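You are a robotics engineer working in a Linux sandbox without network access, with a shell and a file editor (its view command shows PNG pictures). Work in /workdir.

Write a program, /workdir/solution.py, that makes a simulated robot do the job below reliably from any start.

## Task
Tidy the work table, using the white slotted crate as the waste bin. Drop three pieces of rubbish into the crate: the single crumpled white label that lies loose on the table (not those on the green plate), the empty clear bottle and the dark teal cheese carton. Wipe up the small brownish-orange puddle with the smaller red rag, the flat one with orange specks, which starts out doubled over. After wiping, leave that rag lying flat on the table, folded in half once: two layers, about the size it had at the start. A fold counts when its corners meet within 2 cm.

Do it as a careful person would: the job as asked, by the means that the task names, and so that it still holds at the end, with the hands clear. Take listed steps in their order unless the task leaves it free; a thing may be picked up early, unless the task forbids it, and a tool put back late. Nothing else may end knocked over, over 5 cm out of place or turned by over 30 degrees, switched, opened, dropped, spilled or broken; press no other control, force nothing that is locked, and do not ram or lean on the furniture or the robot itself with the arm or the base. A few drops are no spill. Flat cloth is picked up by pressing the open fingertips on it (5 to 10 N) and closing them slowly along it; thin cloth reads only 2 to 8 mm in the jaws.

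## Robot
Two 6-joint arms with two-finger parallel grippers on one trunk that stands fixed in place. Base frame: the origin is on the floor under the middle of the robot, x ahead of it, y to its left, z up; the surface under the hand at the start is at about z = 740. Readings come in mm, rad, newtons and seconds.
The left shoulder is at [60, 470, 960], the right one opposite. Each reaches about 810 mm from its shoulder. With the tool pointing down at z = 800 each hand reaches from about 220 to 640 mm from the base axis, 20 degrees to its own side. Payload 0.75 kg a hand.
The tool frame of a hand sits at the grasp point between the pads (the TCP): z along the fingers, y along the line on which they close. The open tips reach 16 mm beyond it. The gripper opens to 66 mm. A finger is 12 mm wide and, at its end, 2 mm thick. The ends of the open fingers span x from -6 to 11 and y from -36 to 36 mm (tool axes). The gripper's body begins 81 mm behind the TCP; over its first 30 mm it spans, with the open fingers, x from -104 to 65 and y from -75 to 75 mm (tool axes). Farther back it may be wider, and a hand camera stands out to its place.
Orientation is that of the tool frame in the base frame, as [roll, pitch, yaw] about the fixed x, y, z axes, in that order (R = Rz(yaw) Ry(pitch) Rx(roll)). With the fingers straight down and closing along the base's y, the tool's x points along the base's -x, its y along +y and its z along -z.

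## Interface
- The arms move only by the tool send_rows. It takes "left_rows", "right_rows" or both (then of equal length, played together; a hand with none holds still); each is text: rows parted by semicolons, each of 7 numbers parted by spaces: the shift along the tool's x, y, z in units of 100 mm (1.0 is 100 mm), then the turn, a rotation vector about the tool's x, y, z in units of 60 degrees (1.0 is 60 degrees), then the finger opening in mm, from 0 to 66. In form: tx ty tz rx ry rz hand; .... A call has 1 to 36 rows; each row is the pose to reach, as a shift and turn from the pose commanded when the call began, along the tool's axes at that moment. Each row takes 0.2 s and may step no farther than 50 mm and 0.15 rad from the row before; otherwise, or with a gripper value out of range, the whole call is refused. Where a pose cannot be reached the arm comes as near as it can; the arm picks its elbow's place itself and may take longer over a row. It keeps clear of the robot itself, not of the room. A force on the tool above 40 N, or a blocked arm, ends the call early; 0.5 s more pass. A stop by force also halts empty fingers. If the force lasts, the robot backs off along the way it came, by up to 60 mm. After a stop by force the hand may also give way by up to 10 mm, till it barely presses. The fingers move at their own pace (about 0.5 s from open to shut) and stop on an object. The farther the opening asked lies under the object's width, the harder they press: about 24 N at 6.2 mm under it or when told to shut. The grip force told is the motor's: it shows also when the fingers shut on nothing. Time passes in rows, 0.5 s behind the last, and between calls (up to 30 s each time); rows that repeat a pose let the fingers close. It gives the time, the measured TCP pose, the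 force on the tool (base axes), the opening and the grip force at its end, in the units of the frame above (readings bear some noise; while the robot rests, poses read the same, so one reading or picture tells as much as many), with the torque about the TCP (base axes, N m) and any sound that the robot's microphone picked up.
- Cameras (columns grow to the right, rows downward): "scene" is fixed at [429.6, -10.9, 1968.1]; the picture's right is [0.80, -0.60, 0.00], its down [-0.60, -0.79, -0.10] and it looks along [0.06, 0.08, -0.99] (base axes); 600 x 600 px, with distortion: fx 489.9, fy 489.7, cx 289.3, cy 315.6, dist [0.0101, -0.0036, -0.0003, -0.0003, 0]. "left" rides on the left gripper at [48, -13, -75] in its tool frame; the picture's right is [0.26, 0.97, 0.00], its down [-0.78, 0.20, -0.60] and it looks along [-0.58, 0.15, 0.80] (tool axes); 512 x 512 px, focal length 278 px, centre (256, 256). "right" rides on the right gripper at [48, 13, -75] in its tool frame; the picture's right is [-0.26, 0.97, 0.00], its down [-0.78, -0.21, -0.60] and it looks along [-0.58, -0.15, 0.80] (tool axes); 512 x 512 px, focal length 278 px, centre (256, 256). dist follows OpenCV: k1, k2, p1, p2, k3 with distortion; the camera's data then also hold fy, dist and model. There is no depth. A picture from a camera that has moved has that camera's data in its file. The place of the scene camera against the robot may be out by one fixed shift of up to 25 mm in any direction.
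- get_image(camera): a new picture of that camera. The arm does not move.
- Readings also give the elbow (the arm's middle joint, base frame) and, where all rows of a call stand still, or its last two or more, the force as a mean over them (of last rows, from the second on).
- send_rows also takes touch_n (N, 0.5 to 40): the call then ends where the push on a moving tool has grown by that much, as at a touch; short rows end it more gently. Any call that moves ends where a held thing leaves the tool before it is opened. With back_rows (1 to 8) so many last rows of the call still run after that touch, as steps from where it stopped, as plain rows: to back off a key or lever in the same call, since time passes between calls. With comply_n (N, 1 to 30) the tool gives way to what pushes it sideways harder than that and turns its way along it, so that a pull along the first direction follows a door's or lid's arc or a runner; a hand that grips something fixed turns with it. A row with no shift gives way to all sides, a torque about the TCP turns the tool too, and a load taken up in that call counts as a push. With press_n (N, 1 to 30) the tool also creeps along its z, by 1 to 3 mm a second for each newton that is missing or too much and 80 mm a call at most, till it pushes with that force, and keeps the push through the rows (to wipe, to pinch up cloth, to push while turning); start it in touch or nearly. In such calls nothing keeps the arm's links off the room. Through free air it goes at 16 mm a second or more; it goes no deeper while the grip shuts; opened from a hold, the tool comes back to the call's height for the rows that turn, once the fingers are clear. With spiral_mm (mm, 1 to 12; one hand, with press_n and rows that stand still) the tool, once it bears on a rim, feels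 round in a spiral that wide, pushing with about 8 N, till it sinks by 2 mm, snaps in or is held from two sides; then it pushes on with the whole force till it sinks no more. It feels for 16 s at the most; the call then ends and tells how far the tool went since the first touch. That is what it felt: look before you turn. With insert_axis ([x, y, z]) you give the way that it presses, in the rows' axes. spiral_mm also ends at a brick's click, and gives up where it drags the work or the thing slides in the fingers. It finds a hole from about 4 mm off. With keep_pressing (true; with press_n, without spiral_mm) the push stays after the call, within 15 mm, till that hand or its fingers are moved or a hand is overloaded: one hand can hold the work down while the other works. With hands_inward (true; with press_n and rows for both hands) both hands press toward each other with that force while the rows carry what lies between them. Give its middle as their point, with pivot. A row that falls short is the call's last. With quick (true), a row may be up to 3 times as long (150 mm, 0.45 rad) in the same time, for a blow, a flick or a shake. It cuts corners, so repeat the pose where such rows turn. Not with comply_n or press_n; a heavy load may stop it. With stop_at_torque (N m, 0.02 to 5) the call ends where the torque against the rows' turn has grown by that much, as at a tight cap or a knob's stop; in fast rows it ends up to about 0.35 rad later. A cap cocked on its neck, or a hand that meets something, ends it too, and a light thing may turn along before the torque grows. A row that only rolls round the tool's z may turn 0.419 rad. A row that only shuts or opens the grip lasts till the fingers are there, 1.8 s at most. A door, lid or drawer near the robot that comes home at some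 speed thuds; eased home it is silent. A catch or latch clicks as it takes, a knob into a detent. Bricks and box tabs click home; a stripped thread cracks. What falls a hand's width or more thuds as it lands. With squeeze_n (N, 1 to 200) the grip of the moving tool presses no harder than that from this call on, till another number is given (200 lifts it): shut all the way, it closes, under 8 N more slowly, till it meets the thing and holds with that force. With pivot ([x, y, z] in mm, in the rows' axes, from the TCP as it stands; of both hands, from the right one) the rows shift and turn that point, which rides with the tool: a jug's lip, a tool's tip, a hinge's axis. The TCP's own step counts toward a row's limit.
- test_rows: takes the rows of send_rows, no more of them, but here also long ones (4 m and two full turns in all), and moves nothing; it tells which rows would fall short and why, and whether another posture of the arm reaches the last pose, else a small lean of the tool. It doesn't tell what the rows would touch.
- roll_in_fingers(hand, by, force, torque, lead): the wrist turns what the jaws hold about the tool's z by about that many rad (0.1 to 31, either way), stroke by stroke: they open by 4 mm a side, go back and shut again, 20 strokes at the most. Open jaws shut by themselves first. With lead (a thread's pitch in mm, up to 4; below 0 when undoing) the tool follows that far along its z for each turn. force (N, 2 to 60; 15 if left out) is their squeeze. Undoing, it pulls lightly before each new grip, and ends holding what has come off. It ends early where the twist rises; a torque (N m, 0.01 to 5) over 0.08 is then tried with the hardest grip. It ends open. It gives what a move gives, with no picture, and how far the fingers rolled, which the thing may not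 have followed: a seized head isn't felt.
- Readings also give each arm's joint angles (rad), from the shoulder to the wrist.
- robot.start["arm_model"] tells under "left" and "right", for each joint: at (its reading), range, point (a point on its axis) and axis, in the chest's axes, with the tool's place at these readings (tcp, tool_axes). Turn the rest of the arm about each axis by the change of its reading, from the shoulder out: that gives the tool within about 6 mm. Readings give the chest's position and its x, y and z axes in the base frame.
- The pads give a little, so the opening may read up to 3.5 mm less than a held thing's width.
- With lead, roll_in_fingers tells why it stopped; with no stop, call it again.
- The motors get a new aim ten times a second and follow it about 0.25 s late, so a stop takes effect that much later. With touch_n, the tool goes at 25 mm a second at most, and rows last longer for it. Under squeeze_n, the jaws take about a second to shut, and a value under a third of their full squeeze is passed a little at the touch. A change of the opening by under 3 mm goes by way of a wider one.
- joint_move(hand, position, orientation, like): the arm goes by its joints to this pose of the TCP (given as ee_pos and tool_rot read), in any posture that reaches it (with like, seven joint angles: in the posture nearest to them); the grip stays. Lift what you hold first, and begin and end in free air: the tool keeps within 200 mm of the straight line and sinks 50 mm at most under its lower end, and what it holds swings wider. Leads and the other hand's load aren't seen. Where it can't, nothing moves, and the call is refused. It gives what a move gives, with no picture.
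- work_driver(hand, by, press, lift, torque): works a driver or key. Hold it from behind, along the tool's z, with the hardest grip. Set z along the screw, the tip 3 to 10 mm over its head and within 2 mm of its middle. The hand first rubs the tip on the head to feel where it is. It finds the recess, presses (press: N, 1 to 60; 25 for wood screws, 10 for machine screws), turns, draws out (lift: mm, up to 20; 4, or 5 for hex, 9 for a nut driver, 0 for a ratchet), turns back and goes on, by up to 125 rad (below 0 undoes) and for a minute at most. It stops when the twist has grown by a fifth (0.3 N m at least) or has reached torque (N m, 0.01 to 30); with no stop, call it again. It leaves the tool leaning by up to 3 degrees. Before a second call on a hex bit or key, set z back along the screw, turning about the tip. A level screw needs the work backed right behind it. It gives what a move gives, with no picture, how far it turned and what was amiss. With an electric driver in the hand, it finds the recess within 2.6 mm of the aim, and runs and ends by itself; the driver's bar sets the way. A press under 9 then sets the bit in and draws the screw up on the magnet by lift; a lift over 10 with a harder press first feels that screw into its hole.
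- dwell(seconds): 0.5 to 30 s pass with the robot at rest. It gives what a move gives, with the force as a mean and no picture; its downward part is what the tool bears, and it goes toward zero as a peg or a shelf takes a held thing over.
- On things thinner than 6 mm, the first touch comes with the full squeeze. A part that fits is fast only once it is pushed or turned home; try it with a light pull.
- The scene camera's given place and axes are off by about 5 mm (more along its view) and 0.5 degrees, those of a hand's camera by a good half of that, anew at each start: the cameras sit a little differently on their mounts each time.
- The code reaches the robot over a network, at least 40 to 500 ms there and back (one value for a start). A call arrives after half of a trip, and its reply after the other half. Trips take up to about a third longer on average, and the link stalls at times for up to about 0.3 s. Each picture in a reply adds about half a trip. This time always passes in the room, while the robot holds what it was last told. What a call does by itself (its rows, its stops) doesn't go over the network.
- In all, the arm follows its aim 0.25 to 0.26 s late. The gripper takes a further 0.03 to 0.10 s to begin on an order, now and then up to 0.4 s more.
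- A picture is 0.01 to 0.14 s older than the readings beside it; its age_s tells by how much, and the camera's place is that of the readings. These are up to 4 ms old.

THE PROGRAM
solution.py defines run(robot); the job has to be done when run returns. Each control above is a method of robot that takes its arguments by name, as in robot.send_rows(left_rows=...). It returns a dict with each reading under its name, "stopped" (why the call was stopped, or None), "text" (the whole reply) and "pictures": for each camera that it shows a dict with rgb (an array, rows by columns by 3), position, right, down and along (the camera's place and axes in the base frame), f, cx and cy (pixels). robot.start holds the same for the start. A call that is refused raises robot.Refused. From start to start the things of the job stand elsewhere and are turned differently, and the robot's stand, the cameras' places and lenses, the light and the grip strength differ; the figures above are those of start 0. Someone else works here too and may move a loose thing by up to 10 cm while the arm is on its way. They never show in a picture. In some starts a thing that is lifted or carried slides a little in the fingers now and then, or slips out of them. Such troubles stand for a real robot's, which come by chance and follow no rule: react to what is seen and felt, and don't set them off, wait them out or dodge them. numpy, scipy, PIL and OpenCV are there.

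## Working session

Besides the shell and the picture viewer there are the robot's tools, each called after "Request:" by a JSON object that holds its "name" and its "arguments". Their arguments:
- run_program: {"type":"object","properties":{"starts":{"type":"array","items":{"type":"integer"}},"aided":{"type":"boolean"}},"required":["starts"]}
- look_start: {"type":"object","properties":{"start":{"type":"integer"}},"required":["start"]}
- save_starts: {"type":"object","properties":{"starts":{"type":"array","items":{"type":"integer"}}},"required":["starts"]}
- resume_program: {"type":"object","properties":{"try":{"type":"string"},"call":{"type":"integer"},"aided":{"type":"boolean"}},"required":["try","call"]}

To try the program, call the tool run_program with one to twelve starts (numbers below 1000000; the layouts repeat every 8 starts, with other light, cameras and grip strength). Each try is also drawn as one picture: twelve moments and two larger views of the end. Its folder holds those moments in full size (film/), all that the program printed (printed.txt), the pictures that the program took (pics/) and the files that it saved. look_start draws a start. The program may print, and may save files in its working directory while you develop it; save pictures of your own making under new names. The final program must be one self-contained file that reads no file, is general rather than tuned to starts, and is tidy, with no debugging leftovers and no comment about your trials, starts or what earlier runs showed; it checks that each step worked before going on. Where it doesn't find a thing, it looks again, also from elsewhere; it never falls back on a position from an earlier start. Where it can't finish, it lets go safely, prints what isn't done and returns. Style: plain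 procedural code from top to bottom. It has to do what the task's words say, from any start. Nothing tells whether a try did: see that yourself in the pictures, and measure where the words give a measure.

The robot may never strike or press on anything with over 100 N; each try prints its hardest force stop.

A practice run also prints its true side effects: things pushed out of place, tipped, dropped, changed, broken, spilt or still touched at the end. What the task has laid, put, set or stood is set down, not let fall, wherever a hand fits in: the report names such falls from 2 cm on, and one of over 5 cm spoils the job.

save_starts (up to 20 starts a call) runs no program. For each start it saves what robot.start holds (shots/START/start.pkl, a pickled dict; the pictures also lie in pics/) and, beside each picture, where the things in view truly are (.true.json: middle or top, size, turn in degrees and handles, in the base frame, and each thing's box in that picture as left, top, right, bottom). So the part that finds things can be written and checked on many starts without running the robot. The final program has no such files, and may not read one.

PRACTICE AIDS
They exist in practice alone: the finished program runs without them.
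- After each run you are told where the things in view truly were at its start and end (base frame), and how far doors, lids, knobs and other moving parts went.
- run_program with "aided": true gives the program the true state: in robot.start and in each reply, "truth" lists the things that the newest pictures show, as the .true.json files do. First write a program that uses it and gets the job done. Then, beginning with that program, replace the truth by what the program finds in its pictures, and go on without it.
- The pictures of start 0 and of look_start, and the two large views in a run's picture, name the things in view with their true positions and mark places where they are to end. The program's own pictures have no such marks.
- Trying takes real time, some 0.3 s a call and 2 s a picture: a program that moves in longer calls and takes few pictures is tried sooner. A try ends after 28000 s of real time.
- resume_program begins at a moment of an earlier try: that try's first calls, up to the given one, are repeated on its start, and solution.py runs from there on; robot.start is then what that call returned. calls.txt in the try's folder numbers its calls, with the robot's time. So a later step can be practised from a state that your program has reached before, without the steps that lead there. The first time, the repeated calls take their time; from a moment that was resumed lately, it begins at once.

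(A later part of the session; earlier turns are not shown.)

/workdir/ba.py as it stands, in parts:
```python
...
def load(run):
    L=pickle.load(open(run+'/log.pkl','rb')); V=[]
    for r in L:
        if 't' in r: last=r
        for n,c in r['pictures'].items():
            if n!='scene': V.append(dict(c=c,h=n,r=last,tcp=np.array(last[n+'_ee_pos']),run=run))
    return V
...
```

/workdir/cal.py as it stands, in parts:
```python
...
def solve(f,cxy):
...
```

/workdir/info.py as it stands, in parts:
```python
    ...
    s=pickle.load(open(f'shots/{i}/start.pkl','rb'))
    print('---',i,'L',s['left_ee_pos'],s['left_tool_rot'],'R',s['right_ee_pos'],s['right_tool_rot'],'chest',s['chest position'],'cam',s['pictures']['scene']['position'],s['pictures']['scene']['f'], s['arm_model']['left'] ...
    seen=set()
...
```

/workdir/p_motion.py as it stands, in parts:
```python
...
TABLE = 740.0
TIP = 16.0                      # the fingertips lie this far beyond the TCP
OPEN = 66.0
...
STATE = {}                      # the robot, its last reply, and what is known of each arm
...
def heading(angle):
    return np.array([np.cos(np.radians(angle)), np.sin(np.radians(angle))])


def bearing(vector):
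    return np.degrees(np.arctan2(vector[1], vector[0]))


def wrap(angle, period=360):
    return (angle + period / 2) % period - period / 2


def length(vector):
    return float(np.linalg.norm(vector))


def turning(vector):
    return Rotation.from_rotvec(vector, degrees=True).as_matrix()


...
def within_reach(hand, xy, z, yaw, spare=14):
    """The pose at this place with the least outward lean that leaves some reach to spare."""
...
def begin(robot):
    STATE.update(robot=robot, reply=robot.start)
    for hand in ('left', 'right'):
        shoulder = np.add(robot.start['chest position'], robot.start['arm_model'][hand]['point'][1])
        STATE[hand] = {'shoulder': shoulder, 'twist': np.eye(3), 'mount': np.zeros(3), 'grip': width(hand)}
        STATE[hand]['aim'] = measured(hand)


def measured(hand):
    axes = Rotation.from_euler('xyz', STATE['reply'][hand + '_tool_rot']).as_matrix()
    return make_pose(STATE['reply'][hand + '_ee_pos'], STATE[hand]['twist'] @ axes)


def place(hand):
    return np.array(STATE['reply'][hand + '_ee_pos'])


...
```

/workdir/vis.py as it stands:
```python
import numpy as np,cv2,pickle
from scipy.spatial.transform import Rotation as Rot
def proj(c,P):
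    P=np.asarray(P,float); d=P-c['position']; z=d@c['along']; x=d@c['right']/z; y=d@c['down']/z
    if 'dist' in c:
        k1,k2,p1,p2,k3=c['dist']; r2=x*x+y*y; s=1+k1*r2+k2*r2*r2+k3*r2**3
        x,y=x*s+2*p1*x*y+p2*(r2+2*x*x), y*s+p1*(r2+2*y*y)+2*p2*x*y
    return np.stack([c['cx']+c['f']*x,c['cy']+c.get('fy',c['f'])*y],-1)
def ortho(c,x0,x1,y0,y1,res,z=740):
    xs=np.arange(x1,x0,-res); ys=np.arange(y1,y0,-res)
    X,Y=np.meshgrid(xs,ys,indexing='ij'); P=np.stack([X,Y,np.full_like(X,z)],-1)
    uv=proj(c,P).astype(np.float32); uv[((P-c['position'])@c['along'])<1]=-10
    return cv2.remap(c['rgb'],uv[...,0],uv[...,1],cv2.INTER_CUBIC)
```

View /workdir/v/a.png

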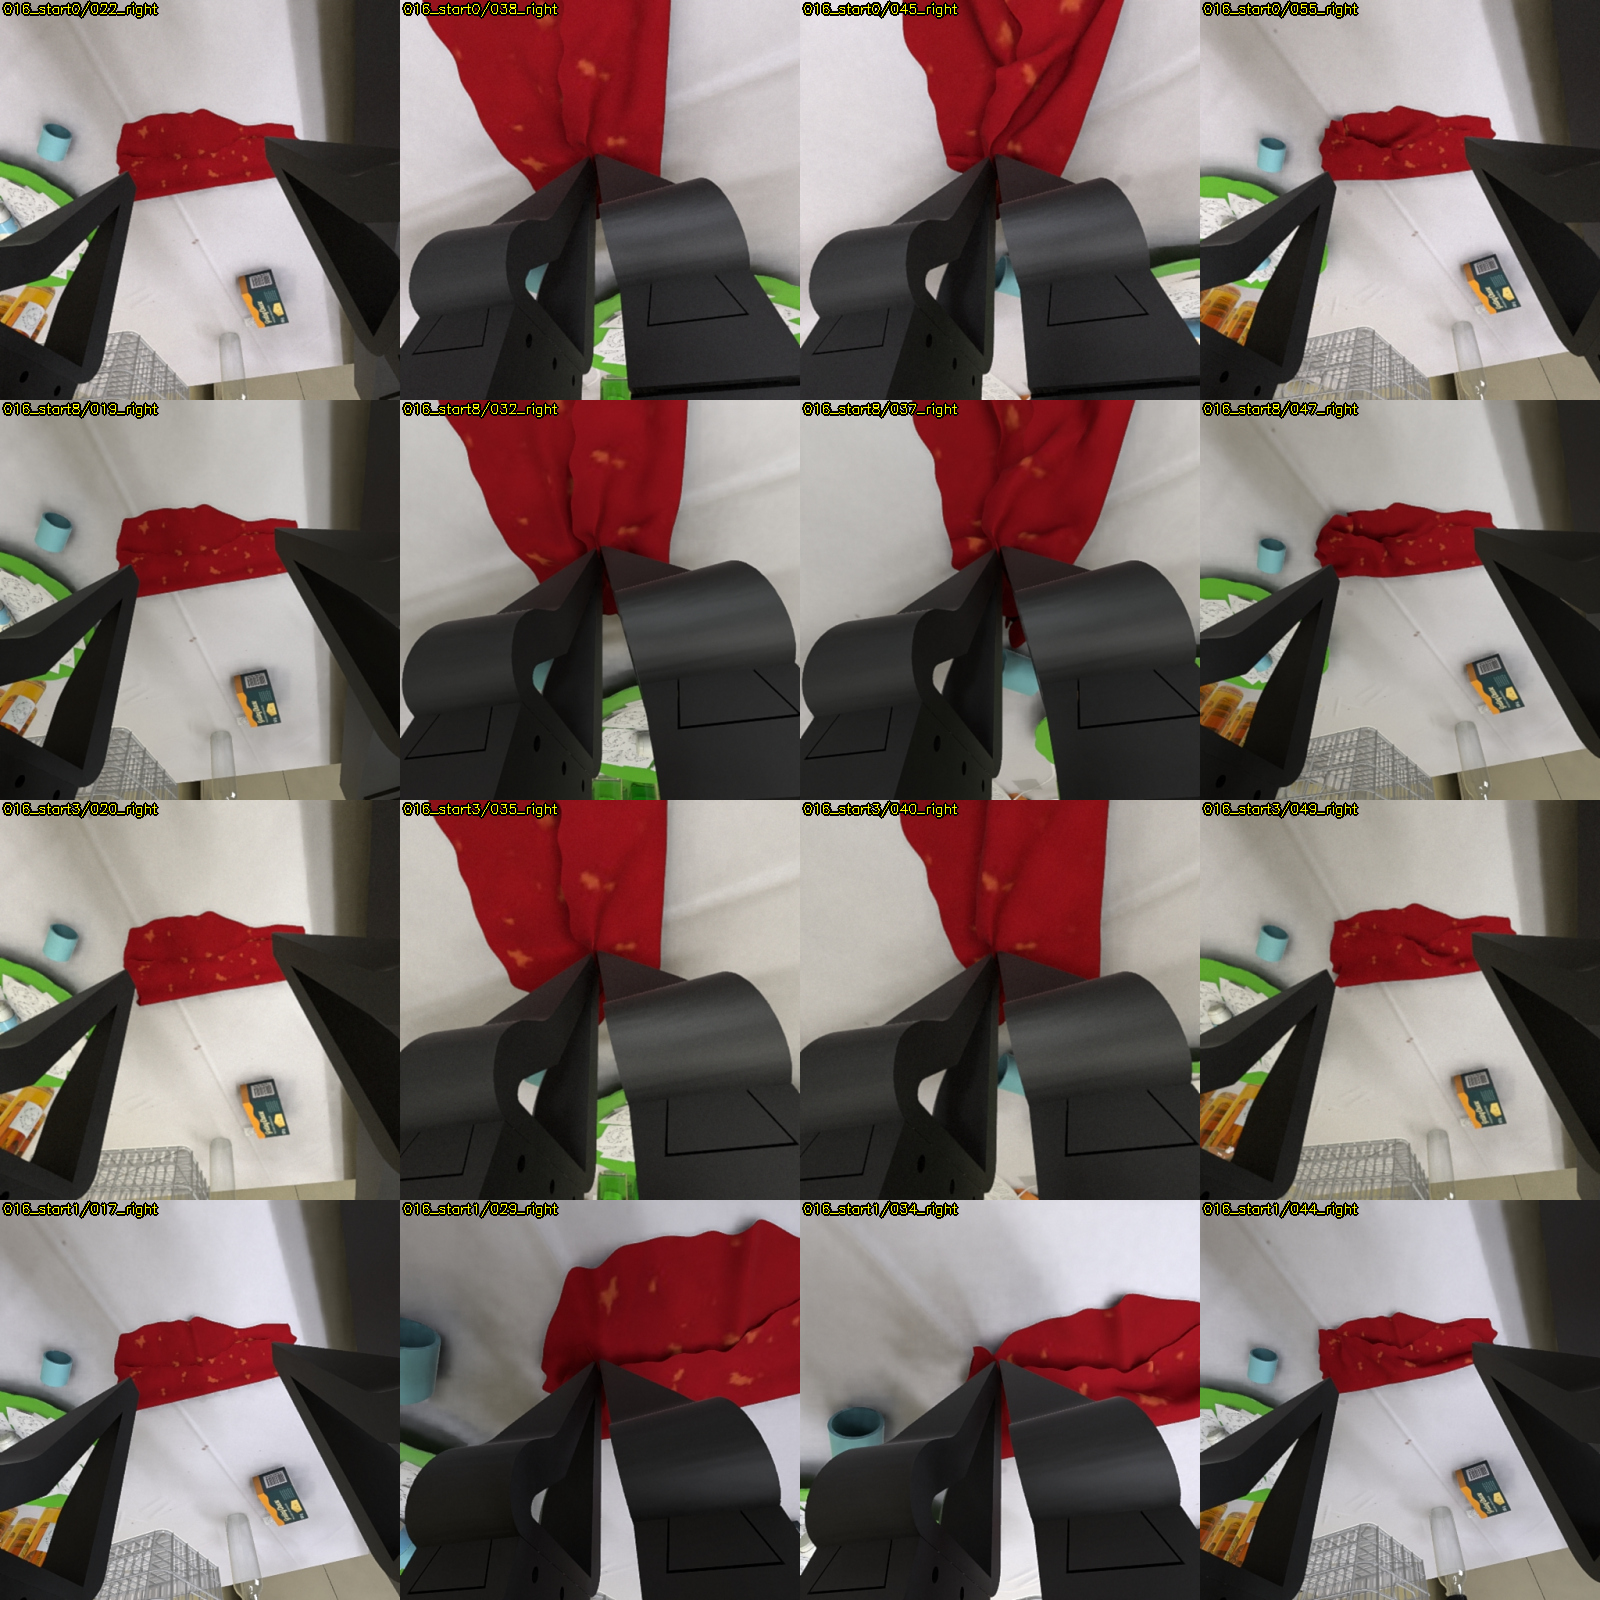

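```bash
cd /workdir && cat > t2.py <<'E'
import cv2,numpy as np,json,sys
from vis import *
def load(f):
    c={k:(np.array(v) if not isinstance(v,str) else v) for k,v in json.load(open(f[:-4]+'.json')).items()}; c['rgb']=cv2.imread(f); return c
if __name__=='__main__':
    out=[]
    for f in sys.argv[1:]:
        c=load(f); o=ortho(c,150,550,-330,170,1,743); r=(o[...,2].astype(int)-o[...,1]>70).astype(np.uint8); n,l,s,m=cv2.connectedComponentsWithStats(r); i=1+s[1:,4].argmax(); cx,cy=550-m[i][1],170-m[i][0]
        o=ortho(c,cx-135,cx+135,cy-90,cy+90,1/3,743); o=np.rot90(o,-1).copy(); R=o[...,2].astype(np.float32)
        e=cv2.GaussianBlur(R,(0,0),2)/cv2.GaussianBlur(R,(0,0),12); e=np.clip((e-1)*900+150,0,255).astype(np.uint8)
        out.append(np.hstack([o,cv2.cvtColor(e,cv2.COLOR_GRAY2BGR)]))
    cv2.imwrite('v/a.png',np.vstack(out))
E
python3 t2.py runs/016_start1/pics/004_right.png runs/016_start1/pics/017_right.png runs/016_start1/pics/044_right.png; grep -l gaps runs/00[2-9]*/printed.txt; grep -h gaps runs/00[56]*/printed.txt | cut -c1-150
```

```text
runs/005_start0/printed.txt
runs/006_start0/printed.txt
runs/007_start0/printed.txt
runs/007_start3/printed.txt
runs/007_start8/printed.txt
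runs/008_start0/printed.txt
runs/008_start8/printed.txt
start corners [[278, -24, 740], [300, -20, 743], [465, -64, 744], [446, -92, 740]] gaps [22.6 34.1] top 751.0 open 0.69
pressed corners [[278, -24, 740], [300, -20, 743], [465, -64, 744], [446, -92, 740]] gaps [22.6 34.1] top 751.0 open 0.69
dragged corners [[268, -32, 740], [290, -29, 743], [453, -79, 743], [434, -106, 740]] gaps [22.4 33.2] top 750.0 open 0.68
after corners [[261, -37, 740], [284, -35, 743], [444, -91, 743], [424, -116, 740]] gaps [23.3 32.2] top 751.0 open 0.69
pressed corners [[261, -37, 740], [284, -35, 743], [444, -91, 743], [424, -117, 740]] gaps [23.3 32.9] top 751.0 open 0.69
d1 corners [[242, -95, 740], [264, -93, 743], [427, -145, 743], [407, -171, 740]] gaps [22.3 32.9] top 752.0 open 0.68
d2 corners [[225, -176, 741], [243, -166, 745], [415, -185, 758], [384, -201, 740]] gaps [21.  39.3] top 758.0 open 0.5
d3 corners [[211, -215, 741], [229, -206, 745], [401, -221, 758], [369, -235, 742]] gaps [20.5 38.4] top 758.0 open 0.49
back corners [[251, -72, 740], [272, -68, 743], [404, -154, 744], [375, -171, 743]] gaps [21.6 33.6] top 758.0 open 0.65
after corners [[246, -73, 740], [267, -70, 743], [405, -154, 744], [375, -171, 742]] gaps [21.4 34.5] top 756.0 open 0.66
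pinched corners [[277, -35, 741], [299, -29, 743], [463, -70, 751], [437, -94, 740]] gaps [22.9 37.1] top 758.0 open 0.62
up50 corners [[278, -59, 773], [299, -53, 763], [461, -76, 770], [435, -99, 789]] gaps [24.  39.6] top 808.0 open 0.46
up100 corners [[301, -44, 788], [302, -76, 774], [454, -80, 793], [434, -100, 834]] gaps [34.9 49.8] top 853.0 open 0.27
up150 corners [[300, -48, 840], [302, -79, 826], [456, -78, 846], [434, -100, 886]] gaps [34.1 50.7] top 905.0 open 0.29
hang corners [[308, 9, 819], [310, -24, 806], [458, -13, 831], [435, -39, 868]] gaps [35.5 50.7] top 889.0 open 0.28
lay corners [[301, -93, 754], [293, -64, 753], [438, -68, 744], [406, -113, 766]] gaps [30.1 59.4] top 789.0 open 0.53
lay2 corners [[283, -100, 761], [285, -77, 741], [453, -85, 744], [423, -144, 749]] gaps [30.5 66.4] top 771.0 open 0.6
open corners [[284, -84, 752], [288, -76, 743], [450, -85, 744], [418, -142, 750]] gaps [12.7 65.6] top 770.0 open 0.6
after corners [[284, -89, 755], [287, -75, 743], [450, -85, 744], [418, -143, 747]] gaps [18.7 66.3] top 770.0 open 0.61
after corners [[284, -89, 755], [287, -75, 743], [450, -85, 744], [418, -143, 747]] gaps [18.7 66.3] top 770.0 open 0.61
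after corners [[284, -89, 755], [287, -75, 743], [450, -85, 744], [418, -143, 747]] gaps [18.7 66.3] top 770.0 open 0.61
```

View /workdir/v/a.png

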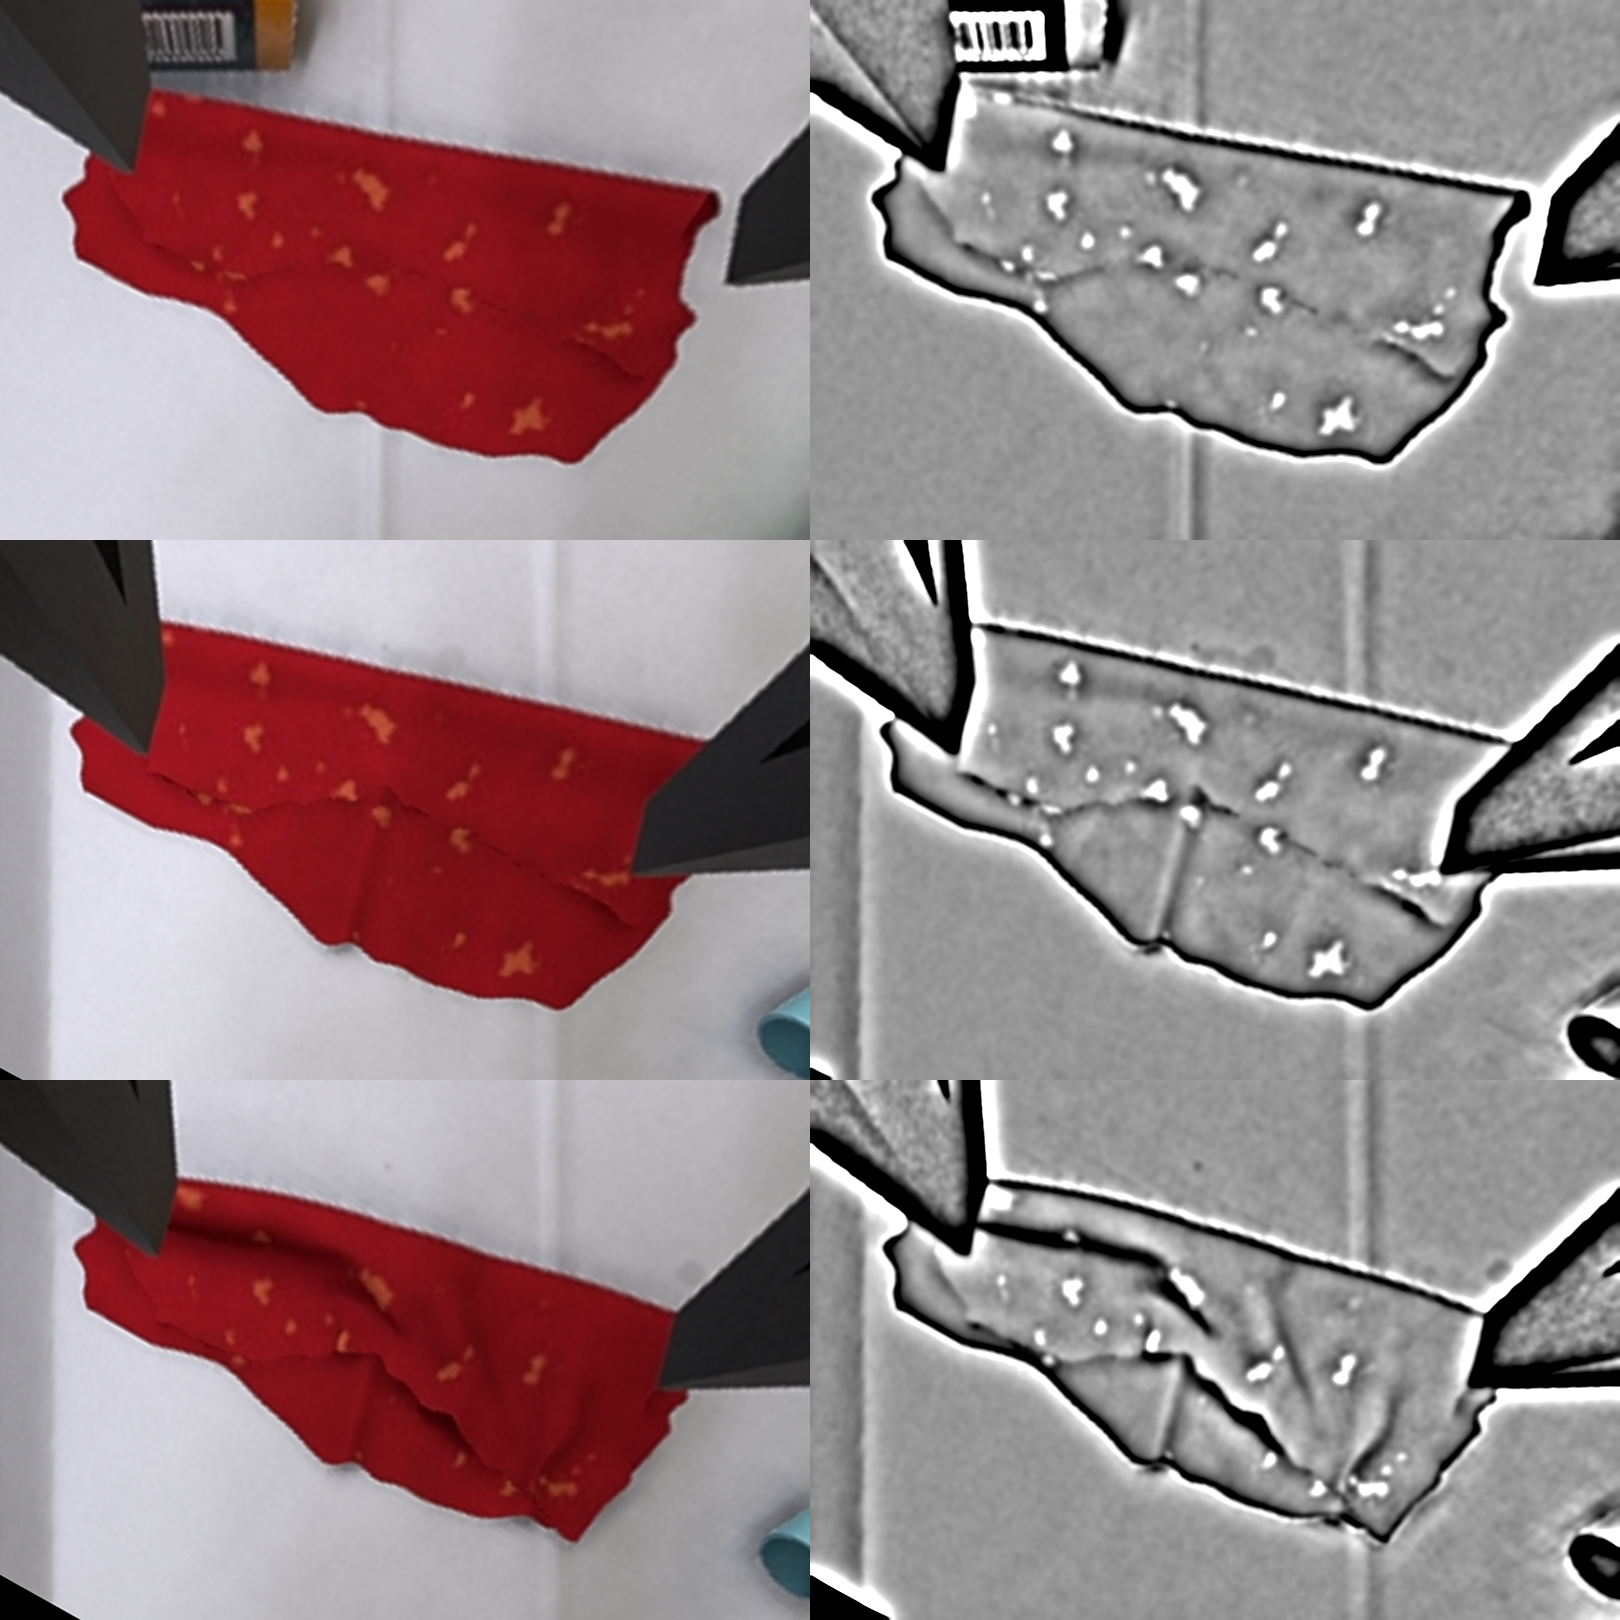

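```bash
cd /workdir
cat > t3.py <<'E'
import cv2,numpy as np,pickle
from vis import *
out=[]
for s in (0,1,2,3,4,5,8,13):
    d=pickle.load(open(f'shots/{s}/start.pkl','rb')); row=[]
    for h in ('left','right'):
        c={k:np.array(v) for k,v in d['pictures'][h].items()}; R=Rot.from_euler('xyz',d[h+'_tool_rot']).as_matrix(); p=np.array(d[h+'_ee_pos'])
        print(s,h,(R.T@(c['position']-p)).round(1),(R.T@c['along']).round(3),c['f'])
        for sy in (-1,1):
            P=[p+R@[x,sy*33,16] for x in (6,-6)]; uv=proj(c,P); u,v=uv[0].astype(int)
            im=cv2.resize(c['rgb'][v-30:v+30,u-30:u+30,::-1],None,fx=4,fy=4,interpolation=cv2.INTER_CUBIC); im=(255*(im/255)**0.6).astype(np.uint8)
            for q in uv: cv2.circle(im,tuple(((q-[u-30,v-30])*4).astype(int)),3,(0,255,255),-1)
            row.append(im)
    out.append(np.vstack(row))
cv2.imwrite('v/a.png',cv2.resize(np.hstack(out),None,fx=.8,fy=.8,interpolation=cv2.INTER_AREA))
E
python3 t3.py
```

```text
0 left [ 48.8 -12.2 -75.4] [-0.577  0.152  0.802] 277.8
0 right [ 46.7  11.  -75.4] [-0.576 -0.153  0.803] 277.8
1 left [ 48.1 -12.2 -74.9] [-0.577  0.152  0.803] 277.8
1 right [ 48.5  10.9 -75.3] [-0.576 -0.154  0.803] 277.8
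2 left [ 47.9 -12.2 -75.3] [-0.579  0.154  0.801] 277.8
2 right [ 48.7  10.8 -75.1] [-0.579 -0.151  0.802] 277.8
3 left [ 48.1 -12.4 -75.1] [-0.575  0.154  0.803] 277.8
3 right [ 49.1  11.1 -75. ] [-0.576 -0.151  0.803] 277.8
4 left [ 48.3 -12.2 -75. ] [-0.577  0.152  0.803] 277.8
4 right [ 48.8  11.5 -75.1] [-0.577 -0.155  0.802] 277.8
5 left [ 48.6 -12.1 -75.1] [-0.576  0.153  0.803] 277.8
5 right [ 47.4  11.4 -75. ] [-0.577 -0.152  0.802] 277.8
8 left [ 48.  -12.9 -75. ] [-0.579  0.152  0.801] 277.8
8 right [ 49.   13.8 -74.9] [-0.578 -0.151  0.802] 277.8
13 left [ 48.4 -13.2 -75. ] [-0.576  0.154  0.803] 277.8
13 right [ 46.4  13.7 -75.4] [-0.577 -0.151  0.803] 277.8
```

View /workdir/v/a.png

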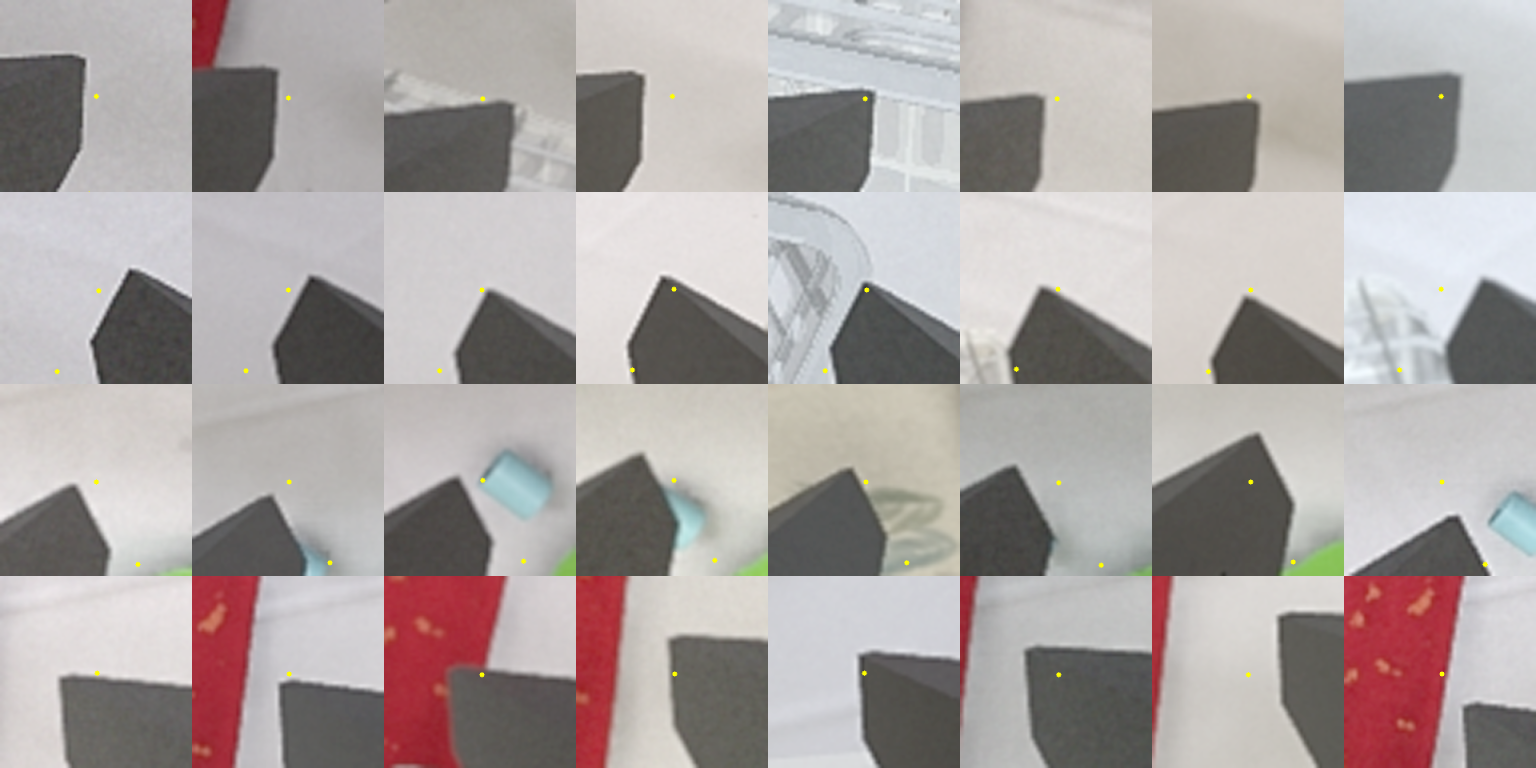

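```bash
cd /workdir && cat > t4.py <<'E'
import cv2,numpy as np,pickle
from vis import *
out=[]
for s in range(16):
    d=pickle.load(open(f'shots/{s}/start.pkl','rb')); c={k:(np.array(v) if not isinstance(v,str) else v) for k,v in d['pictures']['scene'].items()}
    o=ortho(c,150,1050,-400,700,2.8).astype(np.float32); m=o[170:290,80:320].reshape(-1,3); v=m.min(1); w=np.median(m[v>np.percentile(v,60)],0)
    o=np.clip(o/w*215,0,255).astype(np.uint8)[...,::-1].copy(); cv2.putText(o,str(s),(5,20),0,.7,(255,0,255),2); out.append(o)
cv2.imwrite('v/a.png',np.vstack([np.hstack(out[i:i+4]) for i in range(0,16,4)]))
E
python3 t4.py
```

```text
(no output)
```

View /workdir/v/a.png

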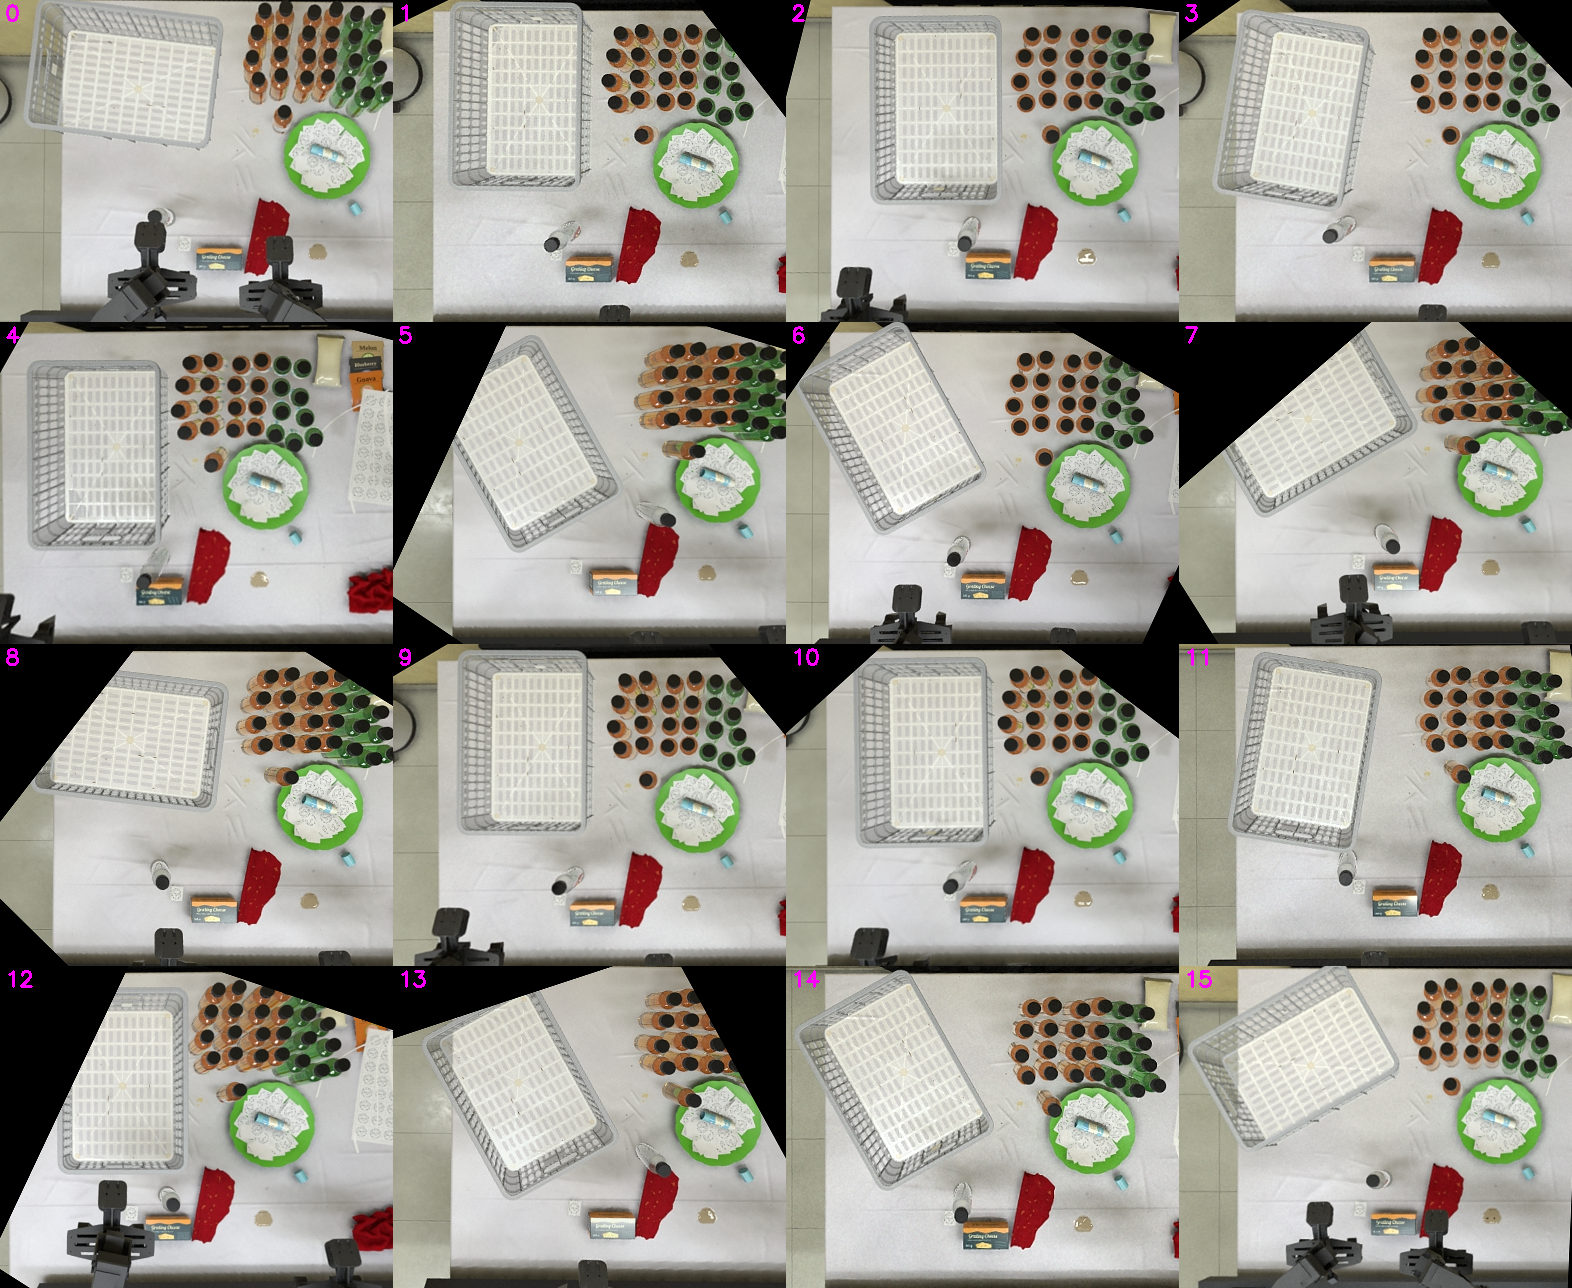

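```bash
cd /workdir && cat > p_vision.py <<'E'


# ---------------------------------------------------------------- cameras

def look(camera):
    """Take a picture. Its colours are scaled so that the table's white is 1."""
    picture = STATE['robot'].get_image(camera=camera)['pictures'][camera]
    colours = np.float32(picture['rgb'])
    view = {'camera': camera, 'position': np.array(picture['position']),
            'axes': np.array([picture['right'], picture['down'], picture['along']]),
            'lens': np.array([[picture['f'], 0, picture['cx'] - 0.5],
                              [0, picture.get('fy', picture['f']), picture['cy'] - 0.5], [0, 0, 1]]),
            'dist': np.array(picture.get('dist', np.zeros(5)), float), 'colours': colours}
    if camera == 'scene':
        samples = from_above(view, plot([430, 0], 230, 5))
    else:
        samples = colours[::4, ::4]
        view.update(tcp=place(camera), tool=STATE[camera]['twist'].T @ measured(camera)[:3, :3])
    samples = samples[np.isfinite(samples[..., 0])]
    darkest = samples.min(axis=1)
    view['colours'] = colours / np.median(samples[darkest >= np.percentile(darkest, 65)], axis=0)
    return view


def stance(view):
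    """Place and axes of the camera, put right by what has been learnt of its arm."""
    if view['camera'] == 'scene':
        return view['position'], view['axes']
    arm = STATE[view['camera']]
    lever = view['position'] - view['tcp'] + view['tool'] @ arm['mount']
    return view['tcp'] + arm['twist'] @ lever, view['axes'] @ arm['twist'].T


def pixels(view, points):
    position, axes = stance(view)
    x, y, depth = np.moveaxis((points - position) @ axes.T, -1, 0)
    depth = np.where(depth > 10, depth, np.nan)
    x, y = x / depth, y / depth
    square = x * x + y * y
    scale = 1 + square * (view['dist'][0] + square * view['dist'][1])
    return np.stack([x * scale, y * scale], axis=-1) * np.diag(view['lens'])[:2] + view['lens'][:2, 2]


def plot(middle, half, step, angle=0):
    """A grid of places round `middle`. Its columns run along the heading `angle`."""
    half = np.broadcast_to(half, 2)
    along, across = np.meshgrid(np.arange(-half[0], half[0], step), np.arange(-half[1], half[1], step))
    return middle + along[..., None] * heading(angle) + across[..., None] * heading(angle + 90)


def from_above(view, grid, z=TABLE):
    """The colours that the view has at the grid's places at height z; NaN outside the picture."""
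    points = np.concatenate([grid, np.full(grid.shape[:2] + (1,), z)], axis=-1)
    where = np.nan_to_num(pixels(view, points), nan=-9).clip(-9, 9999).astype(np.float32)
    return cv2.remap(view['colours'], where, None, cv2.INTER_LINEAR, borderValue=(np.nan,) * 3)


def blur(image, sigma):
    return cv2.GaussianBlur(np.float32(image), (0, 0), sigma)


def disc(radius):
    return cv2.getStructuringElement(cv2.MORPH_ELLIPSE, (2 * int(radius) + 1,) * 2)


def grown(mask, radius):
    """The mask grown by so many cells, or shrunk if the radius is negative."""
    return (cv2.dilate if radius > 0 else cv2.erode)(np.uint8(mask), disc(abs(radius))) > 0


def patches(mask, grid):
    """The mask's connected parts with their holes filled, largest first."""
    cell = length(grid[0, 1] - grid[0, 0]) ** 2
    found = []
    for contour in cv2.findContours(np.uint8(mask), cv2.RETR_EXTERNAL, cv2.CHAIN_APPROX_NONE)[0]:
        if len(contour) > 8:
            inside = cv2.drawContours(np.zeros(mask.shape, np.uint8), [contour], 0, 1, -1) > 0
            outline = np.float32(grid[contour[:, 0, 1], contour[:, 0, 0]])
            _, sides, angle = cv2.minAreaRect(outline)
            found.append({'mask': inside, 'outline': outline, 'area': inside.sum() * cell,
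                          'middle': grid[inside].mean(axis=0), 'long': max(sides), 'short': min(sides),
                          'angle': angle if sides[0] > sides[1] else angle + 90})
    return sorted(found, key=lambda patch: -patch['area'])


def watch_pose(hand, xy, z, height, yaw):
    """The pose that shows a place, clear of the fingers, from a camera that high above it."""
    return within_reach(hand, xy + (48 - 0.15 * height) * heading(yaw), z + height - 75, yaw)


def across_picture(hand, angle):
    """The yaw that lays a line of this heading across the hand camera's picture."""
    return angle + (105 if hand == 'right' else 75)


def find_fingertips(hand, views):
    """Learn how the camera sits on its mount from the corners of the open fingertips."""
    view, arm = views[-1], STATE[hand]
    finger = grown(grown(blur(np.max([v['colours'].max(axis=2) for v in views], axis=0), 0.8) < 0.6, -1), 1)
    rows, columns = np.nonzero(finger)
    dark = np.c_[columns, rows]
    tips = view['tcp'] + np.array([[6, -OPEN / 2, TIP], [6, OPEN / 2, TIP]]) @ (arm['twist'] @ view['tool']).T
    seen = []
    for expected, inward in zip(pixels(view, tips), (1, -1)):
        near = dark[np.linalg.norm(dark - expected, axis=1) < 36]
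        if not 150 < len(near) < 2600:
            return False
        seen.append(near[np.argmax(near @ [0.7 * inward, -1])])

    def miss(mount):
        arm['mount'] = mount
        return np.r_[(pixels(view, tips) - seen).ravel(), 0.3 * mount]

    fit = least_squares(miss, np.zeros(3))
    good = np.abs(fit.fun[:4]).max() < 4 and length(fit.x) < 13
    arm['mount'] = fit.x if good else np.zeros(3)
    return good


def level(hand, views, middle, z, half, shade):
    """Learn the hand's true tilt from two views of something flat: a tilt strains one against the other."""
    grid = plot(middle, half, 0.5)
    for _ in range(3):
        first, second = (np.nan_to_num(shade(from_above(view, grid, z))) for view in views)
        shift = cv2.phaseCorrelate(blur(first, 2), blur(second, 2))[0]
        warp = np.float32([[1, 0, shift[0]], [0, 1, shift[1]]])
        try:
            match, warp = cv2.findTransformECC(first, second, warp, cv2.MOTION_AFFINE, (3, 80, 1e-6), None, 5)
        except cv2.error:
            return False
        one, other = (stance(view)[0] for view in views)
        strain = complex(warp[0, 0] - warp[1, 1], warp[0, 1] + warp[1, 0])
        tilt = np.degrees(1) * strain * ((one[2] + other[2]) / 2 - z) / complex(*(other - one)[:2])
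        if match < 0.85 or abs(tilt) > 9:
            return False
        STATE[hand]['twist'] = turning([tilt.imag, -tilt.real, 0]) @ STATE[hand]['twist']
    return True


# ---------------------------------------------------------------- rag and puddle

def redness(colours):
    return (colours[..., 0] - colours[..., 1:].max(axis=-1)) / (colours[..., 0] + 0.1)


def tan(colours):
    return (colours[..., 0] - colours[..., 2]) / (colours[..., 0] + 0.1)


def find_rag(view, middle, half):
    """The flat red rag: its outline, and the end and heading of its straight, folded edge."""
    grid = plot(middle, half, 1.5 if view['camera'] == 'scene' else 0.75)
    colours = from_above(view, grid, TABLE + 3)
    for patch in patches(grown(grown(redness(colours) > 0.4, -2), 2), grid):
        if 7000 < patch['area'] < 24000 and 150 < patch['long'] < 260 and patch['short'] < 125:
            outline = patch['outline']
            sides = []
            for angle in (patch['angle'], patch['angle'] + 180):
                depth = outline @ heading(angle - 90)
                sides.append((outline[depth < depth.min() + 6], angle))
            edge, angle = max(sides, key=lambda side: len(side[0]))
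            line = cv2.fitLine(edge, cv2.DIST_HUBER, 0, 0.01, 0.01).ravel()
            angle += wrap(bearing(line) - angle, 180)
            along, across = heading(angle), heading(angle - 90)
            origin = line[2:] + along * ((outline - line[2:]) @ along).min()
            return dict(patch, angle=angle, along=along, across=across, origin=origin)
    return None
E
cat > off.py <<'E'
# offline harness: exec the program parts, replay logged pictures
import pickle,glob,sys,json,numpy as np,cv2
src=''.join(open(f).read() for f in ['p_motion.py','p_vision.py']+[f for f in ['p_things.py','p_job.py'] if glob.glob(f)])
exec(src)
np.set_printoptions(suppress=True,precision=1,linewidth=200)
class Fake:
    def __init__(s,start): s.start=start; s.now=start
    def get_image(s,camera): return s.now
def views(run,cam=None):
    "yield (index, view, truth) of a logged run; the reading is the last before the picture"
    L=pickle.load(open(run+'/log.pkl','rb')); f=Fake(L[0]); begin(f); T={}
    for i,r in enumerate(L):
        T.update({t['name']:t for t in r.get('truth',[])})
        if 'left_ee_pos' in r: STATE['reply']=r
        for c in r.get('pictures',{}):
            if cam in (None,c): f.now=r; yield i,look(c),dict(T)
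def shot(s):
    d=pickle.load(open(f'shots/{s}/start.pkl','rb')); begin(Fake(d))
    T={t['name']:t for c in ('scene','left','right') for t in json.load(open(f'shots/{s}/pics/000_{c}.true.json'))['things']}
    return {c:look(c) for c in ('scene','left','right')},T
def img(c,g=215): 
    c=np.nan_to_num(c); c=np.dstack([c]*3) if c.ndim==2 else c
    return np.ascontiguousarray(np.clip(c*g,0,255).astype(np.uint8)[...,::-1])
def sheet(ims,cols,f='v/a.png',scale=1):
    h=max(i.shape[0] for i in ims); w=max(i.shape[1] for i in ims)
    ims=[cv2.copyMakeBorder(i,0,h-i.shape[0]+2,0,w-i.shape[1]+2,0) for i in ims]
    while len(ims)%cols: ims.append(np.zeros_like(ims[0]))
    o=np.vstack([np.hstack(ims[i:i+cols]) for i in range(0,len(ims),cols)])
    cv2.imwrite(f,cv2.resize(o,None,fx=scale,fy=scale,interpolation=cv2.INTER_AREA) if scale!=1 else o)
def tag(im,t): cv2.putText(im,str(t),(3,14),0,.5,(0,0,0),3); cv2.putText(im,str(t),(3,14),0,.5,(0,255,255),1); return im
def cell(grid,p): 
    a=np.array([grid[0,1]-grid[0,0],grid[1,0]-grid[0,0]]).T
    return (np.linalg.solve(a,(np.asarray(p,float).reshape(-1,2)-grid[0,0]).T).T).round().astype(np.int32)
E
cat > t5.py <<'E'
from off import *
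for s in range(16):
    V,T=shot(s); r=find_rag(V['scene'],[430,0],[300,650]); print(s,[(find_fingertips(h,[V[h]]),STATE[h]['mount']) for h in('left','right')],r and (r['origin'],round(r['angle'],1),int(r['area'])))
out=[]
for s in (0,8,1,3):
    vs=[v for i,v,T in views(f'runs/016_start{s}','right')]; print(find_fingertips('right',vs[:3]),STATE['right']['mount'])
    r=find_rag(vs[1],[380,0],200)
    if not r: continue
    print(r['origin'],r['angle'])
    g=plot(r['origin']+107*r['along']+48*r['across'],[120,58],1/3,r['angle']); c=from_above(vs[1],g,743); R=np.nan_to_num(c[...,0])
    e=np.clip((blur(R,2)/blur(R,10)-1)*5+.6,0,1); im=img(e,255)
    for a in range(0,220,20):
        for b in range(0,100,20): cv2.circle(im,tuple(cell(g,r['origin']+a*r['along']+b*r['across'])[0]),2,(0,0,255),-1)
    out.append(im)
sheet(out,2)
E
python3 t5.py
```

```text
0 [(True, array([-6.3,  0.6,  5.8])), (False, array([0., 0., 0.]))] (array([ 337.6, -418.5], dtype=float32), np.float32(288.3), 19838)
1 [(np.False_, array([0., 0., 0.])), (np.False_, array([0., 0., 0.]))] (array([267.3,  76.5], dtype=float32), np.float32(348.9), 16494)
2 [(True, array([ 0.9, -2. , -2.2])), (False, array([0., 0., 0.]))] (array([277.9,  65.4], dtype=float32), np.float32(348.6), 15988)
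3 [(True, array([-2.1,  2.7,  2. ])), (True, array([-0.6,  6.8, -9. ]))] (array([265.8,  31.4], dtype=float32), np.float32(349.0), 16062)
4 [(np.False_, array([0., 0., 0.])), (np.False_, array([0., 0., 0.]))] (array([273.2, 179.1], dtype=float32), np.float32(349.4), 15930)
5 [(True, array([ 0.6,  1.7, -0.3])), (True, array([-4.4,  2.9,  2. ]))] (array([289.7,  25.5], dtype=float32), np.float32(348.7), 15070)
6 [(np.False_, array([0., 0., 0.])), (np.False_, array([0., 0., 0.]))] (array([280.6,  80.4], dtype=float32), np.float32(348.6), 15576)
7 [(True, array([-1. ,  0.9, -3. ])), (True, array([-0.4, -3.9, -3.1]))] (array([304.4,  33.2], dtype=float32), np.float32(349.2), 15671)
8 [(True, array([ 1.2, -0.5, -1. ])), (False, array([0., 0., 0.]))] (array([273.2,  41. ], dtype=float32), np.float32(348.8), 16114)
9 [(np.False_, array([0., 0., 0.])), (False, array([0., 0., 0.]))] (array([267.2,  68. ], dtype=float32), np.float32(349.3), 15664)
10 [(np.False_, array([0., 0., 0.])), (np.False_, array([0., 0., 0.]))] (array([280.6,  73.1], dtype=float32), np.float32(349.2), 16112)
11 [(True, array([-1.5,  1. ,  1.7])), (np.False_, array([0., 0., 0.]))] (array([298. ,  32.1], dtype=float32), np.float32(349.5), 15783)
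12 [(np.False_, array([0., 0., 0.])), (True, array([-1.7,  5.1,  1.5]))] (array([284.4, 166.7], dtype=float32), np.float32(349.5), 15628)
13 [(True, array([-4.1, -2.1,  3.3])), (True, array([ 6.3,  2.7, -4.7]))] (array([296. ,  28.7], dtype=float32), np.float32(348.3), 14341)
14 [(np.False_, array([0., 0., 0.])), (True, array([-4.4,  3.9, -0.7]))] (array([270.3,  75. ], dtype=float32), np.float32(349.1), 16310)
15 [(True, array([-4.1,  2.8,  4.4])), (False, array([0., 0., 0.]))] None
True [-3.2  2.7 -0.6]
[286.9  47.6] 345.2544
True [-4.3 -3.5  0.8]
[286.7  47.3] 345.0748
True [-2.1 -0.6  3.8]
[289.7  89.7] 349.53845
True [-5.4 -1.4  3.5]
[274.9  55.2] 346.47333
```

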